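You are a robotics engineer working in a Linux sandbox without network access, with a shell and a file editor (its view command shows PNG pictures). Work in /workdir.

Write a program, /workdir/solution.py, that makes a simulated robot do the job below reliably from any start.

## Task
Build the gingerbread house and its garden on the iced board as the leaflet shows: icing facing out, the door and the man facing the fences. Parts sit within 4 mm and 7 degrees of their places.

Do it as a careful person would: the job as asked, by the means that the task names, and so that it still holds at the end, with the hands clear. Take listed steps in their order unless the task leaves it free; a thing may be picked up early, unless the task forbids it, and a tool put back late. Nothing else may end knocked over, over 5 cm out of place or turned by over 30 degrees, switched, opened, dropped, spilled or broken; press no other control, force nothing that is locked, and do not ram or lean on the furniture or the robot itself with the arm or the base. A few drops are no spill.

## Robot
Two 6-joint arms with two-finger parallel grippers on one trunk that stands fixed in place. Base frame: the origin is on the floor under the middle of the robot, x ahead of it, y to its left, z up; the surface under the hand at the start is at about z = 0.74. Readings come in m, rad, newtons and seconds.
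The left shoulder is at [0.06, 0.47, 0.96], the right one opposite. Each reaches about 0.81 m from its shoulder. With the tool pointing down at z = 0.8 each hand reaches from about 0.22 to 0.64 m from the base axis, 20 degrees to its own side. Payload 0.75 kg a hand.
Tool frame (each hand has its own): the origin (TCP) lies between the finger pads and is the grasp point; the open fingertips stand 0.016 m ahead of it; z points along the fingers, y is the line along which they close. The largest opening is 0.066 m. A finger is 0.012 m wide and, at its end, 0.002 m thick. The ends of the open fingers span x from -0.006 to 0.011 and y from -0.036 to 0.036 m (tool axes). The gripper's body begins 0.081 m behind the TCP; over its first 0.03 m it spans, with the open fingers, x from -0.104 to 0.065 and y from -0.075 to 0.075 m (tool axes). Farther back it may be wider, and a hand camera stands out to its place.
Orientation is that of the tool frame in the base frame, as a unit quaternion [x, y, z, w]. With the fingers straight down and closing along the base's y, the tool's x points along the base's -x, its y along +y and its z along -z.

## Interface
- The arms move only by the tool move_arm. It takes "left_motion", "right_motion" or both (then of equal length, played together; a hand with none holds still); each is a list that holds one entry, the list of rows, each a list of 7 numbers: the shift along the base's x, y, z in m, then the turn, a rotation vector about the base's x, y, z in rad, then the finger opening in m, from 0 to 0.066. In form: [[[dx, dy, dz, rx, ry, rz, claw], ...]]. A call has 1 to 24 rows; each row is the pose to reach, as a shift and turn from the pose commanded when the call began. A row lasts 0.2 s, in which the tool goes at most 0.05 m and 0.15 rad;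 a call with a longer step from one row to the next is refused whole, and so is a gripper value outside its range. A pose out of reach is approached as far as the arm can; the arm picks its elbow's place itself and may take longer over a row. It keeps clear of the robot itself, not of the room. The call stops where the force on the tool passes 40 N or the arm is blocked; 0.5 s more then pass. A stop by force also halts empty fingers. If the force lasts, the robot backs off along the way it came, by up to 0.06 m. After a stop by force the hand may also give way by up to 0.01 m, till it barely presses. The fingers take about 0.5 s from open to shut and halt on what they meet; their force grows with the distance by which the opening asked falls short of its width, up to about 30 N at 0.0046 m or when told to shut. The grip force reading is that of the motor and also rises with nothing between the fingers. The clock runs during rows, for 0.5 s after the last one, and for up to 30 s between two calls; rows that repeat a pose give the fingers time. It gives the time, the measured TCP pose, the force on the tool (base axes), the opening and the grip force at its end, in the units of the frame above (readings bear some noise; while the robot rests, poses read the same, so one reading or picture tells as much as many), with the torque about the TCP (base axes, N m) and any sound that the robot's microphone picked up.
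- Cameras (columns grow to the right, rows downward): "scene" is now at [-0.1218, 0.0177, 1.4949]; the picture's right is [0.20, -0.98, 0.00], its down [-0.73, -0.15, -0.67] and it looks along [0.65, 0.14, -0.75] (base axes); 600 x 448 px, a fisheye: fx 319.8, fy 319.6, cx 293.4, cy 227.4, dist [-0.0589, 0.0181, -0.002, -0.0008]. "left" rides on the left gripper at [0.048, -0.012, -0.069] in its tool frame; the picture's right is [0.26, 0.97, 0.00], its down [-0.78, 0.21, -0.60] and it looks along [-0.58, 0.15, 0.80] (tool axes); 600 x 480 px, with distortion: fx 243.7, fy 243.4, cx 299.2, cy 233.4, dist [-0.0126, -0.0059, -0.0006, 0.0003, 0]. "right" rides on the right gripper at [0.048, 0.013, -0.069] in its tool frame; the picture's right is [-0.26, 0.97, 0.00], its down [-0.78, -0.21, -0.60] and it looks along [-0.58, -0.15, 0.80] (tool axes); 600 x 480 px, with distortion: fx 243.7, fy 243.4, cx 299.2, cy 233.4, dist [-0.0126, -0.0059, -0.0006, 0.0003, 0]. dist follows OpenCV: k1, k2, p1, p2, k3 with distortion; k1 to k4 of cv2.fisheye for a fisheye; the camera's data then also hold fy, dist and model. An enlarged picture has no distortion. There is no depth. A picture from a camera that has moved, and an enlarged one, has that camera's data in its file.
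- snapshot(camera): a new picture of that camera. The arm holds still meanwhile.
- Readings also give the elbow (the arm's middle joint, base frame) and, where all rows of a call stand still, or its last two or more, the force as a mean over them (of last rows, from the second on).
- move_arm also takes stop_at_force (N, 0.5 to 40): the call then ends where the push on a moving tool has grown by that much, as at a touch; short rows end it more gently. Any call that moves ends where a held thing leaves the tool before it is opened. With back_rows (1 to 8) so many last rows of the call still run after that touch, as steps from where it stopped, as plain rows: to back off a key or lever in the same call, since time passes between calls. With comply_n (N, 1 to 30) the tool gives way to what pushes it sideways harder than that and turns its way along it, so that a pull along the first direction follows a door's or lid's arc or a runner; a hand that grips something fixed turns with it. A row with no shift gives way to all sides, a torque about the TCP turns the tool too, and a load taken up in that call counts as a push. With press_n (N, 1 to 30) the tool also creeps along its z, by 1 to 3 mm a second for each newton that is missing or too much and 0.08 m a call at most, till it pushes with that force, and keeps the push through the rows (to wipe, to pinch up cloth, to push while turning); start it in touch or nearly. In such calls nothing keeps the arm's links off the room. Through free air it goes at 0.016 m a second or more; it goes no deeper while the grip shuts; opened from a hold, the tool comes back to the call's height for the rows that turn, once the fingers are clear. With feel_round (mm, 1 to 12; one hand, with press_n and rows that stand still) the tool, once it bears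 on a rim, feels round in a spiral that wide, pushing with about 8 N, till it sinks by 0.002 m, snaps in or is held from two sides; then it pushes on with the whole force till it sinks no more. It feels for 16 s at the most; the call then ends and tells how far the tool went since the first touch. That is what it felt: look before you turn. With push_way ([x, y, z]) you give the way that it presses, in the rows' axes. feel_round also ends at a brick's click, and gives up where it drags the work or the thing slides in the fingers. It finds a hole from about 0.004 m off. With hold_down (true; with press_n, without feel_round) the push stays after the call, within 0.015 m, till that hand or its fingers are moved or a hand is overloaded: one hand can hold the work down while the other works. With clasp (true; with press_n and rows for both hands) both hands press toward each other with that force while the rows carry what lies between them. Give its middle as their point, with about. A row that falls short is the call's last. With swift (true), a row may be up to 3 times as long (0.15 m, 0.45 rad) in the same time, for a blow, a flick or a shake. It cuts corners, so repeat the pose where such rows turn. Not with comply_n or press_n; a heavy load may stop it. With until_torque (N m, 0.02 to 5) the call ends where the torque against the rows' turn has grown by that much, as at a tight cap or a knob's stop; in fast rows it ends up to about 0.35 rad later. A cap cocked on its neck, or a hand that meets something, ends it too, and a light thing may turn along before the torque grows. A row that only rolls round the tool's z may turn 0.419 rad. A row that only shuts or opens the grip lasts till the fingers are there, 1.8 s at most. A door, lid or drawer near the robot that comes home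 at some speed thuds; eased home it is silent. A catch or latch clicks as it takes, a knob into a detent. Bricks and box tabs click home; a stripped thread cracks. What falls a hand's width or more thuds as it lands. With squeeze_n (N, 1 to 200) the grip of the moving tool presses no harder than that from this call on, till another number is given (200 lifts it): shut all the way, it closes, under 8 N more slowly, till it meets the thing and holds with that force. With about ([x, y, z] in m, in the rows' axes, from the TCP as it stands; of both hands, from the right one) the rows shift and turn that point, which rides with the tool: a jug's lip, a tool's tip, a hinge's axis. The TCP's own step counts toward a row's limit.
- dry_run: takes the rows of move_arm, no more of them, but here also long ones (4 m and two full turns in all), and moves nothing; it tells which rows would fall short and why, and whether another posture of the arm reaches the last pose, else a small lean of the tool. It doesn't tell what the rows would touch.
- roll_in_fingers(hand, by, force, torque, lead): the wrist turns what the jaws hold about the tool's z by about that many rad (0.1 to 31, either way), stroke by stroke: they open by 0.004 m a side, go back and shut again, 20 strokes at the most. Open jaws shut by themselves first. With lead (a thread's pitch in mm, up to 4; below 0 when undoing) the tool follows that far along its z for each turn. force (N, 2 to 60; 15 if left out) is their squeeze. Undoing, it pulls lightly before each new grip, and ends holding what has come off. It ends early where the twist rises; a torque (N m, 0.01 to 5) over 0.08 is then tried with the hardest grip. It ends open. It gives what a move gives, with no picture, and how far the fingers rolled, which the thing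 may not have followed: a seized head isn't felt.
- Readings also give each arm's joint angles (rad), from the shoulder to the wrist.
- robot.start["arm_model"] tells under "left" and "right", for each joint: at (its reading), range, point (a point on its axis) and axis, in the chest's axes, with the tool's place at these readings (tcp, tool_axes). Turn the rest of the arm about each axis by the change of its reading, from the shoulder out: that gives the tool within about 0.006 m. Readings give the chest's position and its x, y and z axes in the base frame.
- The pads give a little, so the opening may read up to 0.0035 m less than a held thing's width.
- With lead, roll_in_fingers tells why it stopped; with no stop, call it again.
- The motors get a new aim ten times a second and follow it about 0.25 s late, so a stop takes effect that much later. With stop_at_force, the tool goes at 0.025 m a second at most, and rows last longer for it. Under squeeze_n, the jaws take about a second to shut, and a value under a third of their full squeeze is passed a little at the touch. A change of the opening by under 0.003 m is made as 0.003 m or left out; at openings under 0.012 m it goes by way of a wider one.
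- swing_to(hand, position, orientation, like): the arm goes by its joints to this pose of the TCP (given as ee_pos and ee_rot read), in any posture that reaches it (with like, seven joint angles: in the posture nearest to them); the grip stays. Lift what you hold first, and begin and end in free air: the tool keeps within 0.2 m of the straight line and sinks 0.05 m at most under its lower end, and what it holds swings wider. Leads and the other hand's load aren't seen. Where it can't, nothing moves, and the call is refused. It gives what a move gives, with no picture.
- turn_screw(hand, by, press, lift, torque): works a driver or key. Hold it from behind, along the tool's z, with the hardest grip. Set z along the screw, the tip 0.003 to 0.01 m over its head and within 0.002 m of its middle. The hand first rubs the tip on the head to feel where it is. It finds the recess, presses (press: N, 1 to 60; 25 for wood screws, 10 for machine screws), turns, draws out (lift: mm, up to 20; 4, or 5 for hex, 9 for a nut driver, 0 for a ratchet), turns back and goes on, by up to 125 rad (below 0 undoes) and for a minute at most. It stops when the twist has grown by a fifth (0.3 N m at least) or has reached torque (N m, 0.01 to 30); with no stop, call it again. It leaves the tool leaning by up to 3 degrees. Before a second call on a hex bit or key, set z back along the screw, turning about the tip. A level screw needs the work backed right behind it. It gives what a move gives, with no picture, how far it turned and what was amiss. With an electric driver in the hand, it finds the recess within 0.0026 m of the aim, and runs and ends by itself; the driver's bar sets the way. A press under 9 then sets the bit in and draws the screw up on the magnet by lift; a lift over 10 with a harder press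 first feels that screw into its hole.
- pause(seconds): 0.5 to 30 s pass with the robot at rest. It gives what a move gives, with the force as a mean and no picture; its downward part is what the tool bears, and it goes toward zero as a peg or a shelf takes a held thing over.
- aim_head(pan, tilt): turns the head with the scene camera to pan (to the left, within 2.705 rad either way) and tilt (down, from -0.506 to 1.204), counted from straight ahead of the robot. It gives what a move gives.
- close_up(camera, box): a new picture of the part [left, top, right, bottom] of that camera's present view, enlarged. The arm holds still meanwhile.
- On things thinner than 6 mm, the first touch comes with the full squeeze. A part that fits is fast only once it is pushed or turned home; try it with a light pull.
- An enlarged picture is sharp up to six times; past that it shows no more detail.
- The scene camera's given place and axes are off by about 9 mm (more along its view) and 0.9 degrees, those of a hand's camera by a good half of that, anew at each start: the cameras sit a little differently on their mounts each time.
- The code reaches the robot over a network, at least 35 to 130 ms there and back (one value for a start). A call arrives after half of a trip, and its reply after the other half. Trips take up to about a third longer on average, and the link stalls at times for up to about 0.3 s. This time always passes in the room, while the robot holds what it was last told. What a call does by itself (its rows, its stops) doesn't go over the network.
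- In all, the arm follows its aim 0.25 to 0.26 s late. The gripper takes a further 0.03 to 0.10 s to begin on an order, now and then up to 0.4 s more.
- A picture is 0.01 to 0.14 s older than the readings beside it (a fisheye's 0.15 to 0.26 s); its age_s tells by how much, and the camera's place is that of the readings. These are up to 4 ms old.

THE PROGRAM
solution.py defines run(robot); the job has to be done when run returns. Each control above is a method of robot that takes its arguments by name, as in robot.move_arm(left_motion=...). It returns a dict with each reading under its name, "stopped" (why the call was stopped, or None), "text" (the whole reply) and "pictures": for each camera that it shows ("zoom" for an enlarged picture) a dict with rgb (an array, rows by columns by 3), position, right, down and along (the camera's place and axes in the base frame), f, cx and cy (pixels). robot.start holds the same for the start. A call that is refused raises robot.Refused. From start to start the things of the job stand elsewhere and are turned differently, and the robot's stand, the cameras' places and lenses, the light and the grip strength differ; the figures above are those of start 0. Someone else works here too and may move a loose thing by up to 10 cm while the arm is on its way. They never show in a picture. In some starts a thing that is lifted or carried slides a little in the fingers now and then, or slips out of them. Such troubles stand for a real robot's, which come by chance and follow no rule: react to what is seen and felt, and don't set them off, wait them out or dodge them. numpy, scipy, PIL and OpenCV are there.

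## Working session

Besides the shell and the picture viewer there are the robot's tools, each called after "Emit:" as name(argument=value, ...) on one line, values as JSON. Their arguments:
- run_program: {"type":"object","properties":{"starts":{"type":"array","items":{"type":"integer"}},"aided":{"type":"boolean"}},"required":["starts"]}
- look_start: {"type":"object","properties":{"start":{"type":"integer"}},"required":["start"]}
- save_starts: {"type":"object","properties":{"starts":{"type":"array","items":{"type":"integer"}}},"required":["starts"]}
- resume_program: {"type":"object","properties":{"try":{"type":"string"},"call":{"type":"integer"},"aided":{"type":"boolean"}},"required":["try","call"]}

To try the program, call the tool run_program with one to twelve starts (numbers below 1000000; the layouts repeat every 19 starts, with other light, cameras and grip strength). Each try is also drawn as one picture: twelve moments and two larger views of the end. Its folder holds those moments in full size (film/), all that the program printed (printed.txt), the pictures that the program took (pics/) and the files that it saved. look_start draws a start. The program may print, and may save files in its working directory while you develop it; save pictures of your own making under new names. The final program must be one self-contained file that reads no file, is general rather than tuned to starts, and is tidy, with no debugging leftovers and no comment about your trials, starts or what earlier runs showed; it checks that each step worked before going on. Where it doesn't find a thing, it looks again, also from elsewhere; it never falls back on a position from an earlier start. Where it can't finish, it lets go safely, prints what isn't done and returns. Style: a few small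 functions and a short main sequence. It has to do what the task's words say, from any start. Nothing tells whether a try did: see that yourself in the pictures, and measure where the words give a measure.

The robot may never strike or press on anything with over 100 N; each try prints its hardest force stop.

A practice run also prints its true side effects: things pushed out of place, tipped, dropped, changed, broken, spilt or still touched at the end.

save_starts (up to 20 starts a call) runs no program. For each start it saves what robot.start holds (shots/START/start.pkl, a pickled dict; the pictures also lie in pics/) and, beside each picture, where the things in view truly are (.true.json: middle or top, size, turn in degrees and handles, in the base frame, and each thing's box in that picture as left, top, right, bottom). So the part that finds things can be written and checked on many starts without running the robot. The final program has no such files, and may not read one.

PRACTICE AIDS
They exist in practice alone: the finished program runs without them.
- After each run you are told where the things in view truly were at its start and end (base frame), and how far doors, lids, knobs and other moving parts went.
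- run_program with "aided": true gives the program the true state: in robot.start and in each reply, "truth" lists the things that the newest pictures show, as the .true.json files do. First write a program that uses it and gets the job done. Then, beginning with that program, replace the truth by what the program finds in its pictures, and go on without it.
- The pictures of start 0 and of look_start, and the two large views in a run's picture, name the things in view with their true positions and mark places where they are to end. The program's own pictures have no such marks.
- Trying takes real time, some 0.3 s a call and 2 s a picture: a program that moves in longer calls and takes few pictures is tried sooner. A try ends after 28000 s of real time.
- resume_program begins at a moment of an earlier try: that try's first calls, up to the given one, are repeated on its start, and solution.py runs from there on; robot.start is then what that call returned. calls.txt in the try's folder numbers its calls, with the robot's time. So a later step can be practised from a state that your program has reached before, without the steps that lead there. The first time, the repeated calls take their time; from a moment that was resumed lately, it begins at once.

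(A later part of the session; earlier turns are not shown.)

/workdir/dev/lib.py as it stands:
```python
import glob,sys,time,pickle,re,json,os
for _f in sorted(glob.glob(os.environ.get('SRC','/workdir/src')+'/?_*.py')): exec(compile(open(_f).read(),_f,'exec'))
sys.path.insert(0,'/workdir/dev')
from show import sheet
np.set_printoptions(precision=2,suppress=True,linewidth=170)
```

```bash
cd /workdir; cat src/f_plan.py
```

```text
# ---------------------------------------------------------------- planning

BACK = at(z=-60)  # from a grip to where the open hand hovers before it
HAND_OVER, STOP_OVER = 5, 4  # what these cost, in the measure of strain
Grips = namedtuple('Grips', 'poses pinches gaps costs swaps')


def opening(pinch):
    return min(WIDE, round(pinch.width + abs(pinch.skew) / 2) + 9)


def pads(pinch):
    """Where a pinch's point lies in the tool's frame."""
    return at(finger_middle(TIP - pinch.depth), 0, TIP - pinch.depth)


def askew(pinch):
    """From the hand's pose square to a part to the one with the pinch's skew."""
    return pads(pinch) @ turn(0, pinch.skew * DEG) @ inv(pads(pinch))


def fits(kind, hands, gap):
    """Which of these poses of the open hand, with the ways to them, are clear of a part."""
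    free = np.all([clearance(solid, hands, [(kind.core, HERE)], 9 * MM) > 8 * MM for solid in (*palm(1), palm(-1)[1])], 0)
    for back, need in (0, 1), (15, 1), (35, 1), (60, 10):
        free &= clearance(fingers(gap), hands @ at(z=-back), [(kind.core, HERE)], 11 * MM) > need * MM
    return free


@functools.cache
def grips_of(kind):
    """The hand's poses on a part, with their pinches, openings and costs, and the cost of a hand-over between any two."""
    poses, pinches, spins = [], [], turn(1, np.arange(0, 360, 7.5 if kind.round else 15) * DEG)
    for pinch in kind.pinches:
        frames = [pose(np.array(pinch.point) * MM, axes(np.cross(pinch.axis, Y if pinch.axis[1] ** 2 < 0.4 else X), s * pinch.axis))
                  for s in ((1,) if kind.round else (1, -1))]
        hands = np.vstack([T @ spins @ inv(pads(pinch)) for T in frames])
        poses.append(hands[fits(kind, hands, opening(pinch))])
        pinches += [pinch] * len(poses[-1])
    poses = np.vstack(poses)
    swaps = np.min([swap_costs(S @ poses, poses) for S in kind.turns[::len(kind.turns) // 5 + 1]], 0)
    return Grips(poses, pinches, np.array([*map(opening, pinches)]), np.array([pinch.cost for pinch in pinches]), swaps)


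def swap_costs(given, taken):
    """The cost of a hand-over between any two of these poses of the hands, judged by a few balls along each hand."""
    balls = np.array([(3, 10, 7), (2, -6, 12), (0, -30, 20), (0, -58, 26), (0, -110, 60), (50, -88, 22), (-85, -118, 42)]) * MM
    a, b = (apply(poses, np.insert(balls[:, :2], 1, 0, axis=1)) for poses in (given, taken))
    room = functools.reduce(np.minimum, (cdist(a[:, i], b[:, j]) - balls[i, 2] - balls[j, 2]
                                         for i, j in itertools.product(range(len(balls)), repeat=2)))
    return np.where(room > 5 * MM, HAND_OVER + 2 * np.clip(1 - room / (20 * MM), 0, 1), np.inf)


def room_of(arm, q, gap, obstacles, within, load=None):
    """How near the arm comes to the obstacles at each of these joint angles; its bulky parts need 6 mm more."""
    (claws, hands), *bulk = arm.bodies(q, gap)
    room = clearance(claws, hands, obstacles, within)
    if load:
        room = clearance(load.kind.core, hands @ load.local, obstacles, within, room)
    for solid, poses in bulk[:3]:
        room = clearance(solid, poses, obstacles, within + 6 * MM, room + 6 * MM) - 6 * MM
    return room


def stance_costs(arm, way, gaps, obstacles):
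    """The cost of gripping or letting go at each of the hand's poses way[0], with the hover behind it and the way from it."""
    hands = way[0]
    stops = [hands, hands @ BACK, way[-1], hands @ at(z=-25), *way[1:-1]]
    q = arm.solve(np.array(stops))
    costs = np.where(np.abs(q - q[0]).max((0, 2)) < 1.2, strain(q).max(0), np.inf)
    for T in arm.tried:  # what has failed once is less likely to work
        costs += 3 * ((norm(hands[:, :3, 3] - T[:3, 3]) < 25 * MM) & (norm(hands[:, :3, :3] - T[:3, :3]).max(1) < 0.45))
    for gap in np.unique(gaps):
        worst = np.full(len(hands), np.inf)
        for k, need in enumerate([1, 6, 4] + [1] * (len(stops) - 3)):
            live = np.flatnonzero((gaps == gap) & np.isfinite(costs) & (worst > 0))
            worst[live] = np.minimum(worst[live], room_of(arm, q[k, live], gap, obstacles, (need + 7) * MM) / MM - need)
        costs += np.where(worst > 0, 3 * np.clip(1 - worst / 7, 0, 1) ** 2, np.inf)
    return costs


def grip_costs(world, part, way, arm, poses, gaps):
    """For each grip (columns) and each of the part's turns (rows): the cost of an arm's using it along the part's way."""
    hands = way[:, None, None] @ part.kind.turns[:, None] @ poses
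    costs = stance_costs(arm, hands.reshape(len(way), -1, 4, 4), np.tile(gaps, hands.shape[1]), world.obstacles(part))
    return costs.reshape(hands.shape[1:3])


def bearers(world, place):
    """The gables, if the place hangs on them."""
    on_house = place.kind in (SIDE, ROOF, CANDY) and abs(place.local[1, 3] - 35 * MM) < MM
    return [part for part in world.carried_by(world.board) if part.kind in GABLES] if on_house else []


def footing(world, place):
    """The frame in which a place is given: the board's, but a place between the gables follows them as they lean."""
    gables, shift = bearers(world, place), 0
    if len(gables) == 2:
        height = 60 * MM if place.kind is SIDE else 90 * MM
        shift = np.clip(np.mean([apply(part.local, height * Z)[1] for part in gables]) - 35 * MM, -2.5 * MM, 2.5 * MM)
    return world.board.T @ pose(shift * Y)


def way_in(world, place):
    """All poses that the part, as it is held, would have on the hand's way to and at a place."""
    return footing(world, place) @ (place.way if place.lean is HERE else np.insert(place.way, 1, place.local @ place.lean, axis=0))


def free_places(world, part):
    """Places where a part can be put down for a while: the board's front yard for a roof, and spots on the table."""
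    yard = clearance(ROOF.core, (world.board.T @ YARD.local)[None], world.obstacles(part, world.board), 0.01)
    yield [YARD] if part.kind is ROOF and yard > 4 * MM else []
    reach = part.kind.core.radius
    spots = np.array([pose(spot) for spot in table_spots(world.table, 0.03, 0.7 * reach + 0.01)])
    disc = Solid([(lathe(0, 0, [(reach / MM, 2), (reach / MM, 30)], 12), CLOTH)])
    spots = spots[clearance(disc, spots, world.obstacles(part)[1:], 0.02) > 10 * MM]
    ease = [np.abs(norm(spots[:, :2, 3] - arm.shoulder[:2, 3]) - 0.42) for arm in world.arms]
    best = {cost.argmin() for cost in (*ease, np.maximum(*ease))} if len(spots) else ()
    for rest in part.kind.rests:
        yield [straight(part.kind, inv(world.board.T) @ spots[k] @ S @ rest, 5) for k in best for S in SPINS[:12:3]]


def costs_to_go(world, part, goals, stops):
    """For each arm and grip: what it costs to get the part from there to one of the goals. Also the stops, each
    with the cost of going on from it."""
    def stances(place):
        way = way_in(world, place)
        return np.array([grip_costs(world, part, way, arm, grips.poses, grips.gaps).min(0) for arm in world.arms])

    grips = grips_of(part.kind)
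    final, between = np.min([stances(goal) + goal.cost for goal in goals], 0), [stances(stop) for stop in stops]
    value = final + grips.costs
    for _ in range(2):
        stops = [stop._replace(cost=STOP_OVER + (costs + value).min()) for stop, costs in zip(stops, between)]
        handed = (grips.swaps + value[::-1, None]).min(2)
        value = grips.costs + np.min([final, handed, *(costs + stop.cost for costs, stop in zip(between, stops))], 0)
    return value, stops


def meeting(world, part, giver, grip):
    """The giver's joint angles for handing the part to the other arm in this grip, and that hand's pose on it; or None."""
    taker, grips = giver.other, grips_of(part.kind)
    given, best = inv(part.local), (np.inf, None)
    obstacles = world.obstacles(part)
    for S in part.kind.turns[::len(part.kind.turns) // 12 + 1]:
        taken = S @ grips.poses[grip]
        hands = np.array([part.local @ taken @ at(z=-back) for back in (0, 20, 40, 60)])
        own = [(solid, HERE) for solid in (fingers(opening(giver.pinch)), giver.lens, giver.palm)]
        if min(clearance(solid, hands, own, 0.01).min() for solid in (fingers(grips.gaps[grip]), taker.lens, taker.palm)) < 3 * MM:
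            continue
        across = given[:3, 2] - taken[:3, 2]
        frame = pose(part.kind.core.centre, axes(across, given[:3, 2] + taken[:3, 2] + 0.1 * given[:3, 0]))
        poses = np.array([pose((x, y, z), axes(-giver.side * Y + tilt * X, X)) @ R @ inv(frame) for R in SPINS[::2]
                          for x in (0.33, 0.41) for y in (-0.06, 0, 0.06) for z in (0.93, 0.98, 1.04) for tilt in (0, 0.4, -0.4)])
        q = [arm.solve(poses @ T) for arm, T in ((giver, given), (giver, given @ BACK), (taker, taken), (taker, taken @ BACK))]
        costs = sum(map(strain, q)) + 12 * (poses @ frame)[:, 2, 3] + 0.3 * np.abs(q[0] - giver.q) @ LEVERS
        costs[~(np.maximum(np.abs(q[0] - q[1]), np.abs(q[2] - q[3])).max(1) < 1)] = np.inf
        for k in np.argsort(costs)[:60]:
            if costs[k] < best[0] and all(room_of(arm, angles[k, None], 30, obstacles, 0.03, part if angles is q[0] else None) > 0.025
                                          for arm, angles in zip((giver, giver, taker, taker), q)):
                best = costs[k], (q[0][k], taken)
    return best[1]


def route(world, arm, goal):
    """Joint angles by which an arm gets to the goal. It keeps the clearer of all things, the farther it is from both ends."""
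    obstacles, ends = world.obstacles(arm.load, arms=[arm.other]), np.array([arm.q, goal])
    gap = arm.gap if arm.load else max(arm.gap, arm.claw)
    spare = room_of(arm, ends, gap, obstacles, 0.03, arm.load)

    def free(q):
        need = (np.minimum(0.7 * spare, spare - MM) + growth * np.abs(q[:, None] - ends) @ LEVERS).min(1).clip(max=0.022)
        return room_of(arm, q, gap, obstacles, 0.025, arm.load) >= need

    chance, hands = np.random.default_rng(0), arm.true_chain(ends)[-1]
    nodes = [arm.home, *arm.solve(hands @ BACK), *arm.solve(at(z=60) @ hands), *arm.solve(at(z=120) @ hands)]
    nodes += [end + (0, -up, out * up, 0, 0, 0) for end in (*ends, ends.mean(0)) for up in (0.1, 0.2, 0.35, 0.6) for out in (0, 0.7)]
    for count, growth in (0, 0.1), (15, 0.1), (0, 0.04), (100, 0.015):
        nodes += [chance.normal(end, (0.3, 0.3, 0.3, 0.3, 0.3, 0.2)) - (0, 0.2, 0, 0, 0, 0) for end in (*ends, ends.mean(0)) for _ in range(count)]
        q = np.array([node for node in nodes if np.isfinite(strain(node))])
        q = np.vstack([ends, q[free(q)]])
        lengths, passed = np.abs(q[:, None] - q) @ LEVERS + 0.1, set()
        for _ in range(150):
            before, path = dijkstra(lengths, indices=1, return_predecessors=True)[1], [0]
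            while path[-1] >= 0:
                path.append(before[path[-1]])
            if len(path) == 2:
                break
            for a, b in itertools.pairwise(path[:-1]):
                if (a, b) not in passed and not free(np.linspace(q[a], q[b], int(lengths[a, b] / 0.02))).all():
                    lengths[a, b] = lengths[b, a] = np.inf
                    break
                passed.add((a, b))
            else:
                return q[path[1:-1]]
    raise Trouble(f'no way for the {arm.name} arm')


def travel(world, arm, goal):
    if np.abs(goal - arm.q) @ LEVERS > 0.004:
        for q in route(world, arm, goal):
            arm.sweep(q)


def park(world, *arms):
    for arm in arms:
        if np.abs(arm.q - arm.home).max() > 0.1:
            travel(world, arm, arm.home)


def viewpoints(world, arm, target, distance, room, slopes=(45, 62, 80)):
    """Joint angles from which an arm's camera sees a point past the fingertips, the easiest first."""
    sights = [turn(2, heading) @ turn(1, (90 + slope) * DEG) @ S for heading in np.arange(0, 360, 30) * DEG
              for slope in slopes for S in SPINS[::4]]
    q = arm.solve(pose(target) @ np.array(sights) @ at(z=-distance / MM) @ turn(0, -18 * DEG) @ inv(arm.camera.local))
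    q = q[strain(q) < 1.5]
    q = q[room_of(arm, q, WIDE, world.obstacles(arm.load, arms=[arm.other]), room + MM, arm.load) > room]
    return q[np.argsort(strain(q) + 0.3 * np.abs(q - arm.q) @ LEVERS)]
```

```bash
cd /workdir; cat src/g_skills.py
```

```text
# ---------------------------------------------------------------- getting to know the table and the arms

def take_view(world, arm, points, merit, but=None):
    """Brings a hand's camera to where it sees most of these points, from a direction of high merit. Tells whether it did."""
    spot = points.mean(0)
    views = np.vstack([viewpoints(world, arm, spot, distance, 0.06, (25, 42, 60, 78)) for distance in (0.23, 0.31, 0.42)])
    eyes = (arm.true_chain(views)[-1] @ arm.camera.local)[:, :3, 3]
    solids = world.obstacles(but, arms=[arm.other])
    shown = np.mean([render(solids, point, eyes - point)[0] > 1 for point in points], 0)
    worth = shown * merit(unit(eyes - spot)) - 0.5 * norm(eyes - spot) - 0.05 * strain(views)
    arm.claw = WIDE
    return (shown > 0.2).any() and attempt(travel, world, arm, views[worth.argmax()])


def peer_at(world, spot, earlier=(), but=None):
    """Brings the camera of an empty hand over a spot, seeing it otherwise than the earlier views; returns that camera, or None."""
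    def merit(sights):
        return np.min([norm(np.cross(sights, unit(view.T[:3, 3] - spot))) for view in earlier] or [0], 0) + sights[:, 2]

    for arm in sorted(world.arms, key=lambda arm: norm(arm.shoulder[:3, 3] - spot)):
        if arm.load is None:
            park(world, arm.other)
            if take_view(world, arm, spot + apply(SPINS[::4], [(0.02, 0, 0.005)])[:, 0], merit, but):
                return arm.camera


def wide_views(world, spot):
    """Views of the table: from the head, from above a spot, and from above all the rest."""
    park(world, *world.arms)
    yield overview(world)
    spots = table_spots(world.table, 0.24)
    for spot in np.array([(*spot[:2], TABLE), *spots[np.argsort(norm(spots - spot))]]) + 0.02 * Z:
        if camera := peer_at(world, spot):
            yield world.picture(camera, spot[None], 0.25)


def locate(world, part, spot):
    """Finds how a part lies near a spot, from the head and from close by. Tells whether it is there."""
    park(world, *world.arms)
    searches, camera, poses = [], world.scene, []
    while camera and len(searches) < 4:
        searches.append(Search(world.picture(camera, spot[None], 1.8 * part.kind.core.radius), [(part.kind.look, HERE)], 3))
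        if len(searches) > 1:
            poses = likely_poses(searches, part.kind, spot)
            if not poses or sum(search.covers(poses[0][None])[0] > 0.07 for search in searches) > 1:
                break
            spot = apply(poses[0], part.kind.core.centre)
        camera = peer_at(world, spot, [search.view for search in searches])
    views = [search.view for search in searches]
    support, T = max([(0, None), *((support_for(views, part, T), T) for T in poses)], key=lambda item: item[0])
    if support > 0:
        put_loose(part, T)
        part.known = any([measure(world, view, part) for view in (views[-1], views[0])])
    return part.known


def rest_on_things(world, part):
    """Lifts a part that was found out of what it lies on. In or near a place, it goes with the board."""
    if any(place.kind is part.kind and offset(world, part, place) < 3 for place in itertools.chain(*STEPS)):
        lay(part, world.board, inv(world.board.T) @ part.T, 1)
    else:
        poses = np.array([at(z=rise) @ part.T for rise in range(6)])
        part.local = poses[clearance(part.kind.core, poses, world.obstacles(part), MM).clip(max=0.5 * MM).argmax()]


def still_there(world, thing):
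    """Checks from the head, else from close by, that a thing is about where it was. What is hidden counts as there."""
    if look(world, world.scene, thing)[0]:
        return True
    camera = peer_at(world, middle_of(thing), but=thing)
    if camera is None or look(world, camera, thing)[0] is not False:
        return True
    support = thing.parent
    return bool(support) and try_poses(world, world.picture(camera, corners(thing), 0.03), thing, [thing.local],
                                       lambda part, local: lay(part, support, local, 4))


def find(world, thing):
    """Looks for a thing where it was, then all over the table, then from elsewhere."""
    park(world, *world.arms)
    fixed = thing.kind.steady or thing.parent in (world.board, *world.stands) and attempt(find, world, thing.parent)
    if thing.known and fixed and still_there(world, thing):
        return
    thing.known = False
    for view in wide_views(world, middle_of(thing)):
        if thing.kind.steady:
            if seek(world, view, thing):
                return
        elif any(locate(world, thing, spot) for spot in itertools.islice(Search(view, [(thing.kind.look, HERE)], 2).blobs(), 3)):
            return rest_on_things(world, thing)
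    raise Trouble(f'can\'t find the {thing.kind.name}')


def calibrate(world, arm):
    """Finds how an arm's camera is mounted and how its joints read, from its fingers and the board."""
    arm.claw, tried, good = WIDE, [], 0
    while good < 4:
        views = viewpoints(world, arm, world.board.T[:3, 3], 0.27 if good else 0.35, 0.04 if good else 0.07)
        if len(tried) == 10 or not len(views):
            raise Trouble(f'the {arm.name} camera doesn\'t make out the board')
        novelty = norm(views[:, None] - tried).min(1) if tried else -np.arange(len(views))
        tried.append(views[np.argmax(novelty if good or not tried else novelty > 0.7)])
        travel(world, arm, tried[-1])
        measure(world, world.picture(arm.camera, apply(arm.hand.T, fingers(WIDE).corners)), arm.hand)
        if look(world, arm.camera, world.board)[0]:
            good += 1
        else:
            find(world, world.board)
    park(world, arm)


def get_ready(world):
    """Seeks the steady things from the head, gets to know both arms, and then finds the loose parts."""
    park(world, *sorted(world.arms, key=lambda arm: -arm.side * arm.T[1, 3]))
    world.robot.aim_head(pan=0.0, tilt=0.87)
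    world.scene.put(None, camera_pose(world.robot.snapshot(camera='scene')['pictures']['scene']), spread((8, 8, 12), 0.9))
    wide = overview(world)
    for tries, thing in itertools.product((3, 5), (world.leaflet, world.board, *world.stands)):
        if not thing.known:
            seek(world, wide, thing, tries)
    for thing in world.board, world.leaflet, *world.stands[:2]:
        if not thing.known:
            find(world, thing)
    for arm in world.arms:
        calibrate(world, arm)
    for part in world.loose:
        attempt(find, world, part)


# ---------------------------------------------------------------- handling a part

def sight(world, arm, part):
    """Measures a part and what bears it with a hand's camera, else with the head's."""
    for camera in arm.camera, world.scene:
        seen = look(world, camera, *filter(None, (part.parent, part)))
        if seen[-1]:
            return
        if seen[0] and part.parent in world.stands and part.kind is not CANDY:
            return
    raise Trouble(f'the {part.kind.name} isn\'t where it should be')


def holds(arm, width):
    return max(0.6, width - 4.5) < arm.gap < width + 3


def in_hand(arm, local, doubt=1):
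    """Notes how the load lies in the hand. It can slide and turn between the pads."""
    pivot, ball = inv(local) @ pads(arm.pinch), arm.load.kind in LOLLIES and arm.pinch.width > 20
    play = np.array((4, 6, 4) if ball else (1.2, 2, 1.2))
    arm.load.put(arm.hand, local, spread((doubt, 0.4, doubt), play * (1, doubt, 1), pivot), spread((3, 0.5, 3), 1.3 * play + (1, 3.4, 1), pivot))


def take(world, arm, part, G, pinch):
    """Grips a part so that the hand lies at G on it. Tells whether it did, or found that this grip won't do."""
    arm.claw, planned = opening(pinch), part.T @ G
    arm.tried.append(planned)
    travel(world, arm, arm.solve(planned @ BACK))
    if abs(arm.gap - arm.claw) > 3:
        arm.grip(arm.claw)
    for back, within in (-25, (3, 2, 6, 3)), (0, (1.5, 1.2, 2.5, 2)):
        sight(world, arm, part)
        change = step_between(planned, part.T @ G)
        if norm(change[:3]) > 4 * MM or norm(change[3:]) > 5 * DEG:
            if not np.isfinite(grip_costs(world, part, way_out(world, part), arm, G[None], [arm.claw])[0, 0]):
                arm.glide(planned @ BACK, 12)
                return False
        arm.settle(part.T @ G @ at(z=back), part.T @ G, within)
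    arm.grip(0)
    if not holds(arm, pinch.width):
        raise Trouble(f'the fingers missed the {part.kind.name}')
    arm.load, arm.pinch = part, pinch._replace(skew=0)
    in_hand(arm, askew(pinch) @ inv(G))
    return True


def let_go(arm, last=None):
    """Opens the hand, moves it to a last pose at the part, and draws it back."""
    arm.grip(opening(arm.pinch))
    arm.load = None
    if last is not None:
        arm.glide(last, 3, True)
    arm.glide(arm.hand.T @ at(z=-20), 6)
    arm.glide(arm.hand.T @ at(z=-40), 14)


def check_load(world, arm, *more, around=()):
    """Measures these things and how the load lies in the hand, with both cameras. Tells of each whether it was seen."""
    if not holds(arm, arm.pinch.width):
        raise Trouble(f'the {arm.load.kind.name} has left the hand')
    return np.array([look(world, camera, *more, arm.load, around=around) for camera in (world.scene, arm.camera)], bool).any(0)


def examine(world, arm):
    """Shows the load to the head's camera to find how it lies in the hand, however far it has turned."""
    part, local, pivot = arm.load, arm.load.local, pads(arm.pinch)
    spot = np.array([0.36, 0.14 * arm.side, 1.0])
    facing = pose(spot, axes(X, (world.scene.T[:3, 3] - spot) * (1 if local[1, 1] < 0 else -1))) @ turn(0, -40 * DEG)
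    q = arm.solve(np.array([facing @ turn(0, a) @ turn(2, b) @ turn(1, np.arange(0, 360, 20) * DEG)
                            for a in np.array([0, 25, -25]) * DEG for b in np.array([0, 30, -30]) * DEG]).reshape(-1, 4, 4))
    q = q[strain(q) < 2]
    q = q[room_of(arm, q, arm.gap, world.obstacles(part), 0.04, part) > 0.03]
    for goal in q[np.argsort(strain(q) + 0.3 * np.abs(q - arm.q) @ LEVERS)][:9:4]:
        travel(world, arm, goal)
        if check_load(world, arm)[0]:
            return
        turned = pivot @ turn(1, np.arange(-90, 91, 15) * DEG) @ inv(pivot) @ local
        if try_poses(world, world.picture(world.scene, corners(part), 0.06), part, turned, lambda _, T: in_hand(arm, T, 6)):
            return
        in_hand(arm, local)


def pick_up(world, arm, part, G, pinch):
    park(world, arm.other)
    if take(world, arm, part, G, pinch):
        for T in way_out(world, part)[1:]:
            arm.glide(T @ inv(part.local), 6, True)
        check_load(world, arm)


def hand_over(world, giver, part, q, G, pinch):
    travel(world, giver, q)
    if not check_load(world, giver)[0]:
        examine(world, giver)
        travel(world, giver, q)
    if take(world, giver.other, part, G, pinch):
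        let_go(giver)
        park(world, giver)
        check_load(world, giver.other)


def witness(world, arm, T):
    """Brings the idle hand's camera to watch the load, when that is at T, from the working hand's side. Returns the cameras gained."""
    points = apply(T, arm.load.kind.core.points[::len(arm.load.kind.core.points) // 12])
    done = take_view(world, arm.other, points, lambda sights: 0.3 + np.abs(sights @ arm.hand.T[:3, 1]).clip(max=0.7), arm.load)
    return [arm.other.camera] if done else []


def insert(world, arm, place, S):
    """Brings the load from the start of a place's way to its end. A foot is worked into its slot with a little sway,
    since it sticks on the chamfer. Where that fails, it goes back the way it came."""
    def hand(T):
        return footing(world, place) @ T @ S @ inv(part.local)

    def measure_all():
        around = [apply(frame, part.kind.core.corners)]
        if not any([look(world, camera, world.board, *bearers(world, place), part, around=around)[-1] for camera in cameras]):
            raise Trouble(f'the {part.kind.name} has shifted in the hand')

    def push(share, pace, sway):
        """Pushes on to this share of the way from its end; returns how many mm the part is still from the end."""
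        arm.glide(hand(blend(end, entry, share)), pace, True, sway * MM * frame[:3, :2].T)
        measure_all()
        error = twist_of(inv(frame) @ part.T @ inv(footing(world, place) @ end @ S) @ frame)
        if norm(error[:2]) > 4 * MM or norm(error[3:]) > 4.5 * DEG or not holds(arm, arm.pinch.width):
            raise Trouble(f'the {part.kind.name} goes askew')
        return error[2] / MM

    part, (end, entry) = arm.load, place.way[:2]
    frame = footing(world, place) @ pose(end[:3, 3], axes(entry[:3, 3] - end[:3, 3], Y))
    slotted = part.kind not in (ROOF, CANDY) and end[2, 2] > 0.9
    cameras = [*witness(world, arm, footing(world, place) @ entry @ S), world.scene, arm.camera]
    try:
        for k in range(len(place.way) - 2, 0, -1):
            if k in (1, len(place.way) - 2):
                arm.settle(hand(place.way[k]), frame, (3, 3, 5, 3))
                measure_all()
                arm.settle(hand(place.way[k]), frame, (1.3, 0.5 if part.kind is ROOF else 1.3, 3, 1.5), 4)
            else:
                arm.glide(hand(place.way[k]), 3, True)
        if not (any(push(0.3, 0.7 if slotted else 3, 1.3 * slotted) < 8 for _ in range(3)) and push(-0.1, 3, 0) < 4.5):
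            raise Trouble(f'the {part.kind.name} doesn\'t go in')
    except Trouble:
        for T in place.way[k:]:
            arm.glide(hand(T), 5, True)
        in_hand(arm, part.local, 2)
        raise


def put_down(world, arm, part, place, S):
    """Brings a part into a place, and lets go."""
    def hover():
        travel(world, arm, arm.solve(footing(world, place) @ place.way[-1] @ S @ inv(part.local)))
        around = [apply(world.board.T @ place.local, part.kind.core.corners)]
        return check_load(world, arm, world.board, *bearers(world, place), around=around)

    park(world, arm.other)
    seen = hover()
    if not seen[0]:
        find(world, world.board)
    if not seen[-1]:
        examine(world, arm)
    if not np.isfinite(held_costs(world, arm, [place])[0, np.abs(part.kind.turns - S).sum((1, 2)).argmin()]):
        return
    if not (seen[0] and seen[-1]):
        hover()
    arm.tried.append(footing(world, place) @ place.way[0] @ S @ inv(part.local))
    insert(world, arm, place, S)
    seat = footing(world, place) @ place.local
    last = None if place.lean is HERE else seat @ place.lean @ S @ inv(part.local)
    lay(part, world.board, inv(world.board.T) @ seat @ S, 0.7)
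    let_go(arm, last)
    sight(world, arm, part)


# ---------------------------------------------------------------- choosing what to do next

def misfit(world, part, place):
    """How far a part is from a place, where 1 is the most that will do."""
    if not part.known or part.kind is not place.kind or world.holder(part):
        return np.inf
    return offset(world, part, place)


def offset(world, part, place):
    seat = world.board.T @ place.local
    return max(norm(apply(seat, part.kind.core.centre) - middle_of(part)) / (3.3 * MM), angle_between(part.kind, seat, part.T) / (6 * DEG))


def way_out(world, part):
    """The poses through which a part is lifted from where it lies."""
    for place in itertools.chain(*STEPS):
        if place.kind is part.kind and offset(world, part, place) < 3:
            return world.board.T @ place.way @ inv(world.board.T @ place.local) @ part.T
    return straight(part.kind, part.T, 14).way


def held_costs(world, arm, places):
    """What it costs to put the load down as it is held, at each of these places (rows) in each of its turns."""
    grip = inv(arm.load.local)[None], [opening(arm.pinch)]
    return np.array([grip_costs(world, arm.load, way_in(world, place), arm, *grip)[:, 0] + place.cost for place in places])


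def plan_pick(world, part, value):
    """A gable that no hand reaches squarely is gripped askew."""
    grips, least, step = grips_of(part.kind), np.inf, None
    for skew, (k, arm) in itertools.product((0, 5, -5, 13, -13) if part.kind in GABLES else (0,), enumerate(world.arms)):
        if (costs := value[k] + 0.6 * abs(skew)).min() < least:
            pinches = [pinch._replace(skew=skew) for pinch in grips.pinches]
            poses = grips.poses @ np.array([*map(askew, pinches)])
            costs = costs + grip_costs(world, part, way_out(world, part), arm, poses, np.array([*map(opening, pinches)]))
            if skew:
                costs[:, ~fits(part.kind, poses, opening(pinches[0]))] = np.inf
            if costs.min() < least:
                least, (turned, grip) = costs.min(), np.unravel_index(costs.argmin(), costs.shape)
                step = pick_up, arm, part, part.kind.turns[turned] @ poses[grip], pinches[grip]
    return step


def plan_put(world, arm, places, limit):
    costs = held_costs(world, arm, places)
    where, turned = np.unravel_index(costs.argmin(), costs.shape)
    return (put_down, arm, arm.load, places[where], arm.load.kind.turns[turned]) if costs.min() < limit else None


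def plan_carry(world, arm, places, value):
    part, grips, limit = arm.load, grips_of(arm.load.kind), held_costs(world, arm, places).min()
    handed = value[world.arms.index(arm.other)] + swap_costs(part.kind.turns @ inv(part.local), grips.poses).min(0)
    for grip in np.argsort(handed)[:25]:
        if handed[grip] < limit and (found := meeting(world, part, arm, grip)):
            return hand_over, arm, part, *found, grips.pinches[grip]
    return plan_put(world, arm, places, np.inf)


def plan(world, part, place):
    """The next step (a function and its arguments) that brings a part nearer to its place, or None."""
    arm, goals, stops = world.holder(part), list(leanings(place)), []
    if arm and (step := plan_put(world, arm, goals, 2 * HAND_OVER)):
        return step
    for more in free_places(world, part):
        value, stops = costs_to_go(world, part, goals, stops + more)
        if step := plan_carry(world, arm, goals + stops, value) if arm else plan_pick(world, part, value):
            return step


def attempt(job, world, *arguments):
    """Does a job; tells whether it went without trouble."""
    try:
        job(world, *arguments)
        return True
    except (Trouble, world.robot.Refused) as error:
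        print(error)
        return False


def recover(world, part):
    """Draws the empty hands back, and looks for the part if no hand holds it. If it fell, it may have hit others."""
    fell = False
    for arm in world.arms:
        if arm.load and not holds(arm, arm.pinch.width):
            put_loose(arm.load, arm.load.T)
            arm.load.known, arm.load, fell = False, None, True
    for arm in world.arms:
        if arm.load is None and np.abs(arm.q - arm.home).max() > 0.1:
            arm.grip(max(arm.claw, min(WIDE, arm.gap + 12), 20))
            park(world, arm)
    if not world.holder(part):
        find(world, part)
    if fell:
        inspect(world)


def fill(world, place):
    """Brings a part that isn't in a place of its own to this one. A part that no grip gets there is left for later."""
    def spare(part):
        return part.kind is place.kind and all(misfit(world, part, other) > 1 for other in itertools.chain(*STEPS))

    part = min(filter(spare, world.things), key=lambda part: norm(part.T[:3, 3] - (world.board.T @ place.local)[:3, 3]))
    sure, stuck = part in world.present(), 0
    for arm in world.arms:
        arm.tried.clear()
    for _ in range(20):
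        if not sure and not attempt(recover, world, part):
            stuck += 1
        elif misfit(world, part, place) <= 1:
            return
        elif step := plan(world, part, place):
            sure = attempt(step[0], world, *step[1:])
        else:
            print(f'no grip gets the {part.kind.name} to its place')
            sure, stuck = False, stuck + 1
        if stuck > 1:
            return clear_hands(world)
    raise Trouble(f'the {part.kind.name} doesn\'t get to its place')


def open_places(world, steps):
    return [place for place in itertools.chain(*steps) if all(misfit(world, part, place) > 1 for part in world.things)]


def inspect(world):
    """Checks from the head that all parts on the board are still as they were put."""
    find(world, world.board)
    for part in world.carried_by(world.board):
        if look(world, world.scene, part)[0] is False:
            attempt(find, world, part)


def clear_hands(world):
    """Lays down what a hand still holds, and draws both back."""
    for arm, _ in itertools.product(world.arms, range(3)):
        if arm.load and (step := plan_put(world, arm, list(itertools.chain(*free_places(world, arm.load))), np.inf)):
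            attempt(put_down, world, *step[1:])
    park(world, *world.arms)


def build(world):
    """Takes the leaflet's steps in their order; each begins when those before it are seen to be done."""
    get_ready(world)
    for done in range(1, len(STEPS) + 1):
        for _ in range(4):
            for place in open_places(world, STEPS[:done]):
                fill(world, place)
            inspect(world)
            if not open_places(world, STEPS[:done]):
                break
        else:
            raise Trouble(f'step {done} of the leaflet can\'t be finished')


def run(robot):
    world = World(robot)
    attempt(build, world)
    attempt(clear_hands, world)
    missing = [place.kind.name for place in open_places(world, STEPS)]
    print('Not done: ' + ', '.join(missing) if missing else 'All parts are in their places.')
```

```bash
cd /workdir; cat dev/ana.py | head -80; cat dev/wrap.py; ls runs | tail -15
```

```text
exec(open('/workdir/dev/lib.py').read()); exec(open('/workdir/dev/keep.py').read())
def rundir(r):
    if os.path.isdir('/workdir/runs/'+r): return '/workdir/runs/'+r
    a,b=r.split(':'); return '/workdir/runs/%03d_start%s'%(int(a),b)
def load(r):
    G=pickle.load(open(rundir(r)+'/log.pkl','rb')); G['dir']=rundir(r); return G
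def image(G,n):
    if 'files' not in G:
        fs=sorted((f for f in glob.glob(G['dir']+'/pics/*.png') if not os.path.basename(f).startswith('000')),key=lambda f:int(os.path.basename(f).split('_')[0]))
        ns=[c[0] for c in G['calls'] if c[3].get('pictures')]
        if len(ns)!=len(fs): print('picture count',len(ns),len(fs))
        G['files']=dict(zip(ns[::-1],fs[::-1]))
    return cv2.imread(G['files'][n])[...,::-1]
def restore(G,m):
    w,cls,d,thing,a,k=_loads(m['before']); v=object.__new__(View); v.__dict__.update(d); v.blurred={}
    for f in w.belief.frames:
        if not hasattr(f,'leeway'): f.leeway=f.slack=f.slack+np.zeros((6,6))
    if not hasattr(v,'postures'): v.postures=[(a_,a_.q,a_.gap) for a_ in w.arms]; w.arms[1].other,w.arms[0].other=w.arms
    v.image=image(G,m['n']).astype(np.float32); w.stage(v); return w,v,thing,a,k
def overlay(v,things,im=None,reach=3):
    im=np.ascontiguousarray(v.image.astype(np.uint8)) if im is None else im
    for t in things:
        o=Outline(v,t,t.T,700)
        if len(o.points)==0: continue
        off,wt=o.edges(reach); ok=((np.abs(off)<1.3)&(wt>0.15)).any(1)
        for p,k in zip(o.pixels,ok): cv2.circle(im,(int(p[0]*16),int(p[1]*16)),14,(0,255,0) if k else (255,0,255),-1,cv2.LINE_AA,4)
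    return im
def line(i,m):
    c=_KINDS[m['name']].core.centre if m['name'] in _KINDS else np.zeros(3)
    d=apply(inv(m['T0'])@m['T'],c)-c
    return '%d:n%d %s %s%s %s %s'%(i,m['n'],m['cam'][0],m['name'][:9],'*' if m['held'] else '',{True:'+',False:'NO',None:'none'}[m['r']],
        ' '.join('%.2f/%d'%f[:2] for f in m['fits']))+(' d%.1f,%.1f'%(norm(d)/MM,norm(twist_of(inv(m['T0'])@m['T'])[3:])/DEG) if m['r'] else '')
if __name__=='__main__':
    G=load(sys.argv[1]); cmd=sys.argv[2]
    if cmd=='ls':
        lo,hi=(int(sys.argv[3]),int(sys.argv[4])) if len(sys.argv)>3 else (0,1e9)
        items=[(m['n'],0,line(i,m)) for i,m in enumerate(G['meas'])]+[(n,1,'\n#%d %s\n'%(n,t)) for n,t in G['notes']]
        print(re.sub(r'( \| )?\n( \| )?\n?','\n',' | '.join(t for n,_,t in sorted(items,key=lambda x:x[:2]) if lo<=n<=hi)))
    if cmd=='see':
        ims=[];lab=[]
        for i in sys.argv[5:]:
            m=G['meas'][int(i.rstrip('br'))]; w,v,t,a,k=restore(G,m)
            if i[-1] not in 'br':
                r=measure(w,v,t,*a,**k); w.stage(v)
            ims.append(overlay(v,[t]) if i[-1]!='r' else v.image.astype(np.uint8)); lab.append(line(int(i.rstrip('br')),m))
        sheet(ims,'/workdir/pics/m.png',int(sys.argv[3]),float(sys.argv[4]),lab)
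class Replay:
    class Refused(Exception): pass
    class End(BaseException): pass
    def __init__(s,G,n=0):
        s.G=G; s.i=next((i for i,c in enumerate(G['calls']) if c[0]>n),0); s.n=n
        s.start=dict(G['start'],pictures={c:dict({k:np.array(v) if isinstance(v,list) else v for k,v in json.load(open(G['dir']+f'/pics/000_{c}.json')).items()},rgb=cv2.imread(G['dir']+f'/pics/000_{c}.png')[...,::-1]) for c in('scene','left','right') if os.path.exists(G['dir']+f'/pics/000_{c}.png')})
    def __getattr__(s,name):
        def call(**kw):
            if s.i>=len(s.G['calls']) or s.G['calls'][s.i][1]!=name: raise Replay.End(name)
            s.n,_,s.kw,o=s.G['calls'][s.i]; s.i+=1
            if 'refused' in o: raise s.Refused(o['refused'])
            o=dict(o); o['pictures']={c:dict(p,rgb=image(s.G,s.n)) for c,p in o['pictures'].items()}; return o
        return call
TRUE={'door gable':'gingerbread door gable','window gable':'gingerbread window gable','side wall':'gingerbread side wall','roof':'gingerbread roof','man':'gingerbread man','tree':'biscuit tree','fence':'wafer fence'}
def truth_of(m,T):
    if m['name'] not in _KINDS: return None
    k=_KINDS[m['name']]; c=apply(T,k.core.centre); ts=[t for t in m['truth'] or () if t['name']==TRUE.get(m['name'],m['name'])]
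    return min(ts,key=lambda t:norm(t['centre']-c)) if ts else None
def board_error(G):
    ms=[m for m in G['meas'] if m['name']=='iced board' and m['r'] and truth_of(m,m['T'])]
    return lambda n:(lambda m:m['T'][:3,3]-np.r_[truth_of(m,m['T'])['centre'][:2],TABLE])(min(ms,key=lambda m:abs(m['n']-n)))
if __name__=='__main__' and cmd=='tr':
    be=board_error(G); lo,hi=int(sys.argv[3]),int(sys.argv[4])
    for i,m in enumerate(G['meas']):
        if lo<=m['n']<=hi and (sys.argv[5] in m['name']) and (t:=truth_of(m,m['T'])):
            c=_KINDS[m['name']].core.centre; f=lambda T:'%s y%.0f t%.0f'%(((apply(T,c)-t['centre']-be(m['n']))/MM).round(1),np.degrees(np.arctan2(T[1,0],T[0,0])),np.degrees(np.arccos(T[2,2])))
            print(line(i,m),'| before',f(m['T0']),'| after',f(m['T']),'| true',t['yaw'],t['tilt'])
if __name__=='__main__' and cmd=='tr2':
    be=board_error(G); lo,hi=int(sys.argv[3]),int(sys.argv[4]); items=[]
    for n,ms in itertools.groupby(enumerate(G['meas']),key=lambda x:x[1]['n']):
        ms=list(ms); i,m=ms[-1]
        if lo<=n<=hi:
            s='%d:n%d %s '%(i,n,m['cam'][0])+' '.join('%s%s%s%.1f/%d'%(x['name'][:2],'*'*x['held'],{True:'+',False:'NO',None:'_'}[x['r']],*x['fits'][-1][:2]) for _,x in ms)
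            if t:=truth_of(m,m['T']):
_G=dict(calls=[],meas=[],cks={},notes=[],n=0,truth=None,t=0)
def _say(*a): print('[%d]'%_G['n'],*a); _G['notes'].append((_G['n'],' '.join(map(str,a))))
class _Robot:
    def __init__(s,r): s.r=r; s.start=r.start; s.Refused=r.Refused
    def __getattr__(s,name):
        def call(**kw):
            _G['n']+=1
            try: o=getattr(s.r,name)(**kw)
            except s.Refused as e: _G['calls'].append((_G['n'],name,kw,dict(refused=str(e)))); raise
            _G['truth']=o.get('truth',_G['truth']); _G['t']=o.get('time',_G['t'])
            _G['calls'].append((_G['n'],name,kw,{k:({c:{a:b for a,b in p.items() if a!='rgb'} for c,p in v.items()} if k=='pictures' else v) for k,v in o.items()}))
            return o
        return call
def _name(t): return t.kind.name if t.kind else 'fingers'
_picture=World.picture
def _pic(w,*a,**k):
    v=_picture(w,*a,**k); v.n=_G['n']; return v
World.picture=_pic
_measure=measure
def measure(w,view,thing,*a,**k):
    before=_dumps((w,view.__class__,{x:y for x,y in view.__dict__.items() if x not in('blurred','solids')},thing,a,k)) if _G.get('full',1) else None
    _G['fits']=[]; t0=time.process_time(); T0=thing.T.copy()
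    r=_measure(w,view,thing,*a,**k)
    _G['meas'].append(dict(n=view.n,name=_name(thing),cam=view.camera.name,r=r,fits=list(_G['fits']),before=before,T0=T0,T=thing.T.copy(),camT=view.camera.T.copy(),
        board=w.board.T.copy(),truth=_G['truth'],cpu=time.process_time()-t0,held=bool(w.holder(thing))))
    return r
_fit=fit
def fit(*a,**k):
    m=_fit(*a,**k); _G.setdefault('fits',[]).append((m.share,m.count,m.twist)); return m
def _ck(w,tag): _G['cks'][_G['n']]=(tag,_dumps(w))
_plan=plan
def plan(w,part,place):
    _ck(w,'plan '+part.kind.name); step=_plan(w,part,place)
    if step: _G['notes'].append((_G['n'],'%s %s %s'%(step[0].__name__,step[1].name,part.kind.name)))
    return step
_get_ready=get_ready
def get_ready(w):
    _G['w']=w
    if not _G.get('resumed'): _get_ready(w); _ck(w,'ready')
_World=World
_run=run
def _main(robot): _run(robot)
def _resume(run_dir,n):
    _G.update(resumed=pickle.load(open(f'/workdir/runs/{run_dir}/log.pkl','rb'))['cks'][n][1],n=n) if isinstance(run_dir,str) else _G.update(resumed=base64.b64decode(run_dir),n=n)
def World(robot):
    return _loads(_G['resumed'],robot) if _G.get('resumed') else _World(robot)
_print=print
def print(*a):
    _print(*((('[%d]'%_G['n'],) if not str(a[0]).startswith('[') else ())+a))
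    if not str(a[0]).startswith('['):
        _G['notes'].append((_G['n'],'!! '+' '.join(map(str,a)))); _G['total']=_G.get('total',0)+1
        if _G['total']>_G.get('maxtotal',9): raise KeyboardInterrupt
def run(robot):
    t0=time.time(); np.set_printoptions(precision=2,suppress=True,linewidth=200)
    _G['start']={k:v for k,v in robot.start.items() if k!='pictures'}
    try: _main(_Robot(robot))
    except KeyboardInterrupt: _print('too many troubles')
    except BaseException: _print(traceback.format_exc()[-1500:])
    w=_G.pop('w',None)
    if w: _ck(w,'end')
    _print('calls %d sim %.0f s real %.0f s cpu %.0f s'%(_G['n'],_G['t'],time.time()-t0,time.process_time()))
    pickle.dump(_G,open('log.pkl','wb'))
012_start48
013_start61
013_start66
014_start37
014_start50
014_start51
014_start52
014_start57
014_start59
014_start62
014_start64
014_start65
014_start68
014_start80
014_start85
```

```bash
cd /workdir; for s in 62 65 68 51 57 59 80 37 52 64 50 85; do echo "== $s"; timeout 100 python dev/ana.py 14:$s ls | grep '#' | grep -v "pick_up\|put_down\|hand_over\|plan" | cut -c1-150 | head -14; done
```

```text
== 62
#405 !! the roof goes askew
#788 !! All parts are in their places.
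== 65
#321 !! can't find the yellow lollipop
#540 !! the roof goes askew
#562 !! the roof goes askew
#582 !! the left arm can't reach
#732 !! no grip gets the window gable to its place
#896 !! row 1 steps farther than a row can; nothing moved
#898 !! row 1 steps farther than a row can; nothing moved
#899 !! row 1 steps farther than a row can; nothing moved
#900 !! row 1 steps farther than a row can; nothing moved
#900 !! Not done: yellow lollipop, man, fence, fence
== 68
#410 !! the roof goes askew
#429 !! the roof goes askew
#864 !! All parts are in their places.
== 51
#366 !! the side wall isn't where it should be
#442 !! the roof isn't where it should be
#513 !! the roof goes askew
#569 !! the roof goes askew
#588 !! something holds the left hand back
#610 !! the roof goes askew
#745 !! the tree doesn't go in
#814 !! the fingers missed the red lollipop
#830 !! the fingers missed the red lollipop
#897 !! the fingers missed the yellow lollipop
== 57
#773 !! the yellow lollipop isn't where it should be
#965 !! All parts are in their places.
== 59
#116 !! the window gable goes askew
#724 !! All parts are in their places.
== 80
#614 !! the yellow lollipop isn't where it should be
#624 !! the yellow lollipop isn't where it should be
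#673 !! the yellow lollipop isn't where it should be
#818 !! All parts are in their places.
== 37
#636 !! the tree isn't where it should be
#726 !! the fingers missed the yellow lollipop
#751 !! the fingers missed the yellow lollipop
#941 !! can't find the yellow lollipop
#964 !! the fingers missed the yellow lollipop
#993 !! the yellow lollipop isn't where it should be
#1167 !! can't find the yellow lollipop
#1216 !! the fingers missed the yellow lollipop
#1232 !! the fingers missed the yellow lollipop
#1283 !! the fingers missed the yellow lollipop
== 52
#327 !! can't find the red lollipop
#404 !! the left arm stopped: stopped in row 6 (left hand): the held thing left the tool; the commanded pose is now the measured one
#416 !! no grip gets the door gable to its place
#421 !! no grip gets the door gable to its place
#425 !! no grip gets the door gable to its place
#430 !! no grip gets the door gable to its place
#434 !! no grip gets the door gable to its place
#439 !! no grip gets the door gable to its place
#443 !! no grip gets the door gable to its place
#448 !! no grip gets the door gable to its place
== 64
#215 !! no grip gets the side wall to its place
#223 !! no grip gets the side wall to its place
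#223 !! no grip gets the side wall to its place
#225 !! no grip gets the side wall to its place
#264 !! no grip gets the side wall to its place
#272 !! no grip gets the side wall to its place
#272 !! no grip gets the side wall to its place
#274 !! no grip gets the side wall to its place
#278 !! no grip gets the side wall to its place
#280 !! no grip gets the side wall to its place
== 50
#164 !! the left arm stopped: stopped in row 7 (left hand): the held thing left the tool; the commanded pose is now the measured one
#746 !! All parts are in their places.
== 85
#814 !! All parts are in their places.
```

```bash
cd /workdir; sed -n 80,110p dev/ana.py; cat dev/t32.py; export SRC=/workdir/old/src_4; timeout 100 python dev/ana.py 14:62 tr2 385 440
```

```text
            if t:=truth_of(m,m['T']):
                T=m['T']; e=(apply(T,_KINDS[m['name']].core.centre)-t['centre']-be(n))/MM
                s+=' e(%.1f %.1f %.1f) y%.0f/%.0f t%.0f/%.0f'%(*e,np.degrees(np.arctan2(T[1,0],T[0,0])),t['yaw'],np.degrees(np.arccos(T[2,2].clip(-1,1))),t['tilt'])
            items.append((n,0,s))
    items+=[(n,1,'#%d %s'%(n,t)) for n,t in G['notes'] if lo<=n<=hi]
    print('\n'.join(t for _,_,t in sorted(items)))
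# pushes: true and believed offset of the part from its place at each look of an insertion
import sys
__name__='x'
exec(open('/workdir/dev/ana.py').read())
P=list(itertools.chain(*STEPS))
pat=sys.argv[1]
for R in sys.argv[2:]:
    G=load(R); ms=G['meas']; tb=None
    notes=[(n,t) for n,t in G['notes']]
    for j,(n0,t) in enumerate(notes):
        if not t.startswith('put_down') or not re.search(pat,t): continue
        n1,t1=notes[j+1] if j+1<len(notes) else (1e9,'')
        held=[m for m in ms if n0<m['n']<=n1 and m['held']]
        groups=[]
        for m in held:
            if groups and m['n']==groups[-1][-1]['n']+1: groups[-1].append(m)
            else: groups.append([m])
        out=[]
        for g in groups[1:]:
            m=g[-1]; k=_KINDS[m['name']]
            tr=next((x for mm in g[::-1] if (x:=truth_of(mm,mm['T']))),None)
            b=next((x for mm in g[::-1] for x in mm['truth'] if x['name']=='iced board'),None)
            if not tr or not b: out.append('?'); continue
            B=pose([*b['centre'][:2],TABLE])@at(yaw=b['yaw'])
            p=min((p for p in P if p.kind is k),key=lambda p:norm(apply(B@p.local,k.core.centre)-tr['centre']))
            e=(apply(inv(B@p.local),tr['centre'])-k.core.centre)/MM
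            eb=(apply(inv(m['board']@p.local)@m['T'],k.core.centre)-k.core.centre)/MM
            if abs(e[2])<24: out.append('(%4.1f %4.1f %4.1f t%.0f|%4.1f %4.1f %4.1f)'%(*e,tr['tilt'],*eb))
        print(R[4:],n0,t[9:20],' '.join(out[-3:]),'FAIL' if t1.startswith('!!') else '')
353:n385 l ro*+0.7/450 e(-5.7 0.6 -2.3) y2/1 t1/0
#385 put_down left roof
357:n388 s ic+0.8/222 do+0.9/450 wi+0.9/44 ro*+0.6/450 e(0.1 1.2 -2.1) y-88/-90 t46/46
361:n389 l ic+0.8/128 do_0.0/5 wi_0.0/4 ro*+0.7/450 e(-1.5 0.5 -0.6) y-89/-90 t47/46
365:n393 r ic+0.9/214 do+0.9/450 wi+1.0/32 ro*+0.7/416 e(-0.9 0.4 -1.3) y-89/-91 t45/44
369:n394 s ic+0.8/78 do_0.0/8 wi_0.0/8 ro*+0.9/111 e(-1.2 0.3 -1.4) y-89/-91 t45/44
373:n395 l ic+0.7/134 do_0.6/19 wi_0.8/24 ro*+0.6/450 e(-1.2 0.2 -1.3) y-89/-91 t45/44
377:n401 r ic+0.8/219 do+0.6/450 wi+0.9/31 ro*+0.6/377 e(-1.2 -0.7 -1.1) y-90/-92 t50/49
381:n402 s ic+0.8/81 do_0.0/10 wi_0.0/9 ro*+0.7/49 e(-1.4 0.2 -1.6) y-89/-92 t49/49
385:n403 l ic+0.8/141 do_0.5/22 wi+0.7/42 ro*+0.6/450 e(-1.6 0.2 -1.3) y-90/-92 t49/49
#405 !! the roof goes askew
#408 put_down left roof
389:n411 s ic+0.8/218 do+0.9/450 wi+0.9/43 ro*+0.6/450 e(-1.3 -0.0 -0.8) y90/88 t45/44
393:n412 l ic+0.9/52 do_0.0/0 wi_0.0/6 ro*+0.6/450 e(-1.4 -0.1 -0.8) y90/88 t45/44
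397:n416 r ic+0.8/236 do+0.9/450 wi+0.9/31 ro*+0.7/409 e(-0.6 -0.2 -0.8) y91/89 t45/44
401:n417 s ic_0.0/11 do_0.0/0 wi_0.0/8 ro*_1.0/26 e(-1.6 -0.2 -0.8) y91/89 t45/44
405:n418 l ic+0.9/67 do_0.0/10 wi_0.0/6 ro*+0.6/450 e(-0.9 -0.3 -1.2) y91/89 t45/44
409:n420 r ic+0.8/246 do+0.9/450 wi+0.9/31 ro*+0.7/404 e(0.0 -0.4 -1.5) y91/89 t45/45
413:n421 s ic_0.0/5 do_0.0/0 wi_0.0/8 ro*_0.0/2 e(0.0 -0.4 -1.5) y91/89 t45/45
417:n422 l ic+0.9/55 do_0.5/17 wi_0.0/8 ro*+0.6/400 e(-0.1 -0.5 -1.5) y91/89 t45/45
421:n424 r ic+0.9/254 do+0.9/450 wi+0.8/30 ro*+0.7/335 e(-0.1 -0.2 -2.3) y91/89 t45/45
425:n425 s ic_0.0/7 do_0.0/0 wi_0.0/6 ro*_0.0/0 e(-0.1 -0.2 -2.3) y91/89 t45/45
429:n426 l ic+0.8/65 do_0.7/25 wi_0.7/17 ro*+0.6/359 e(-0.2 -0.2 -2.2) y91/89 t45/45
431:n430 l ic+0.7/175 ro+0.9/450 e(-1.2 0.0 -1.3) y91/90 t45/45
432:n434 s ic+0.9/425 e(0.0 -0.0 -0.7) y-89/-90 t0/0
433:n435 s si_0.0/0 e(3.0 -0.1 -1.4) y0/0 t0/0
434:n436 s si_0.0/0 e(0.2 0.1 -1.4) y-179/-180 t0/0
435:n437 s do+0.9/392 e(0.4 -1.1 -1.4) y-89/-90 t0/1
436:n438 s wi_0.9/16 e(0.1 1.2 -1.3) y91/90 t0/0
437:n439 s ro+0.8/450 e(-1.1 0.1 -1.1) y91/90 t45/45
438:n440 s ro+0.8/450 e(-0.5 0.6 -1.2) y91/90 t45/45
#440 pick_up right candy stick
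```

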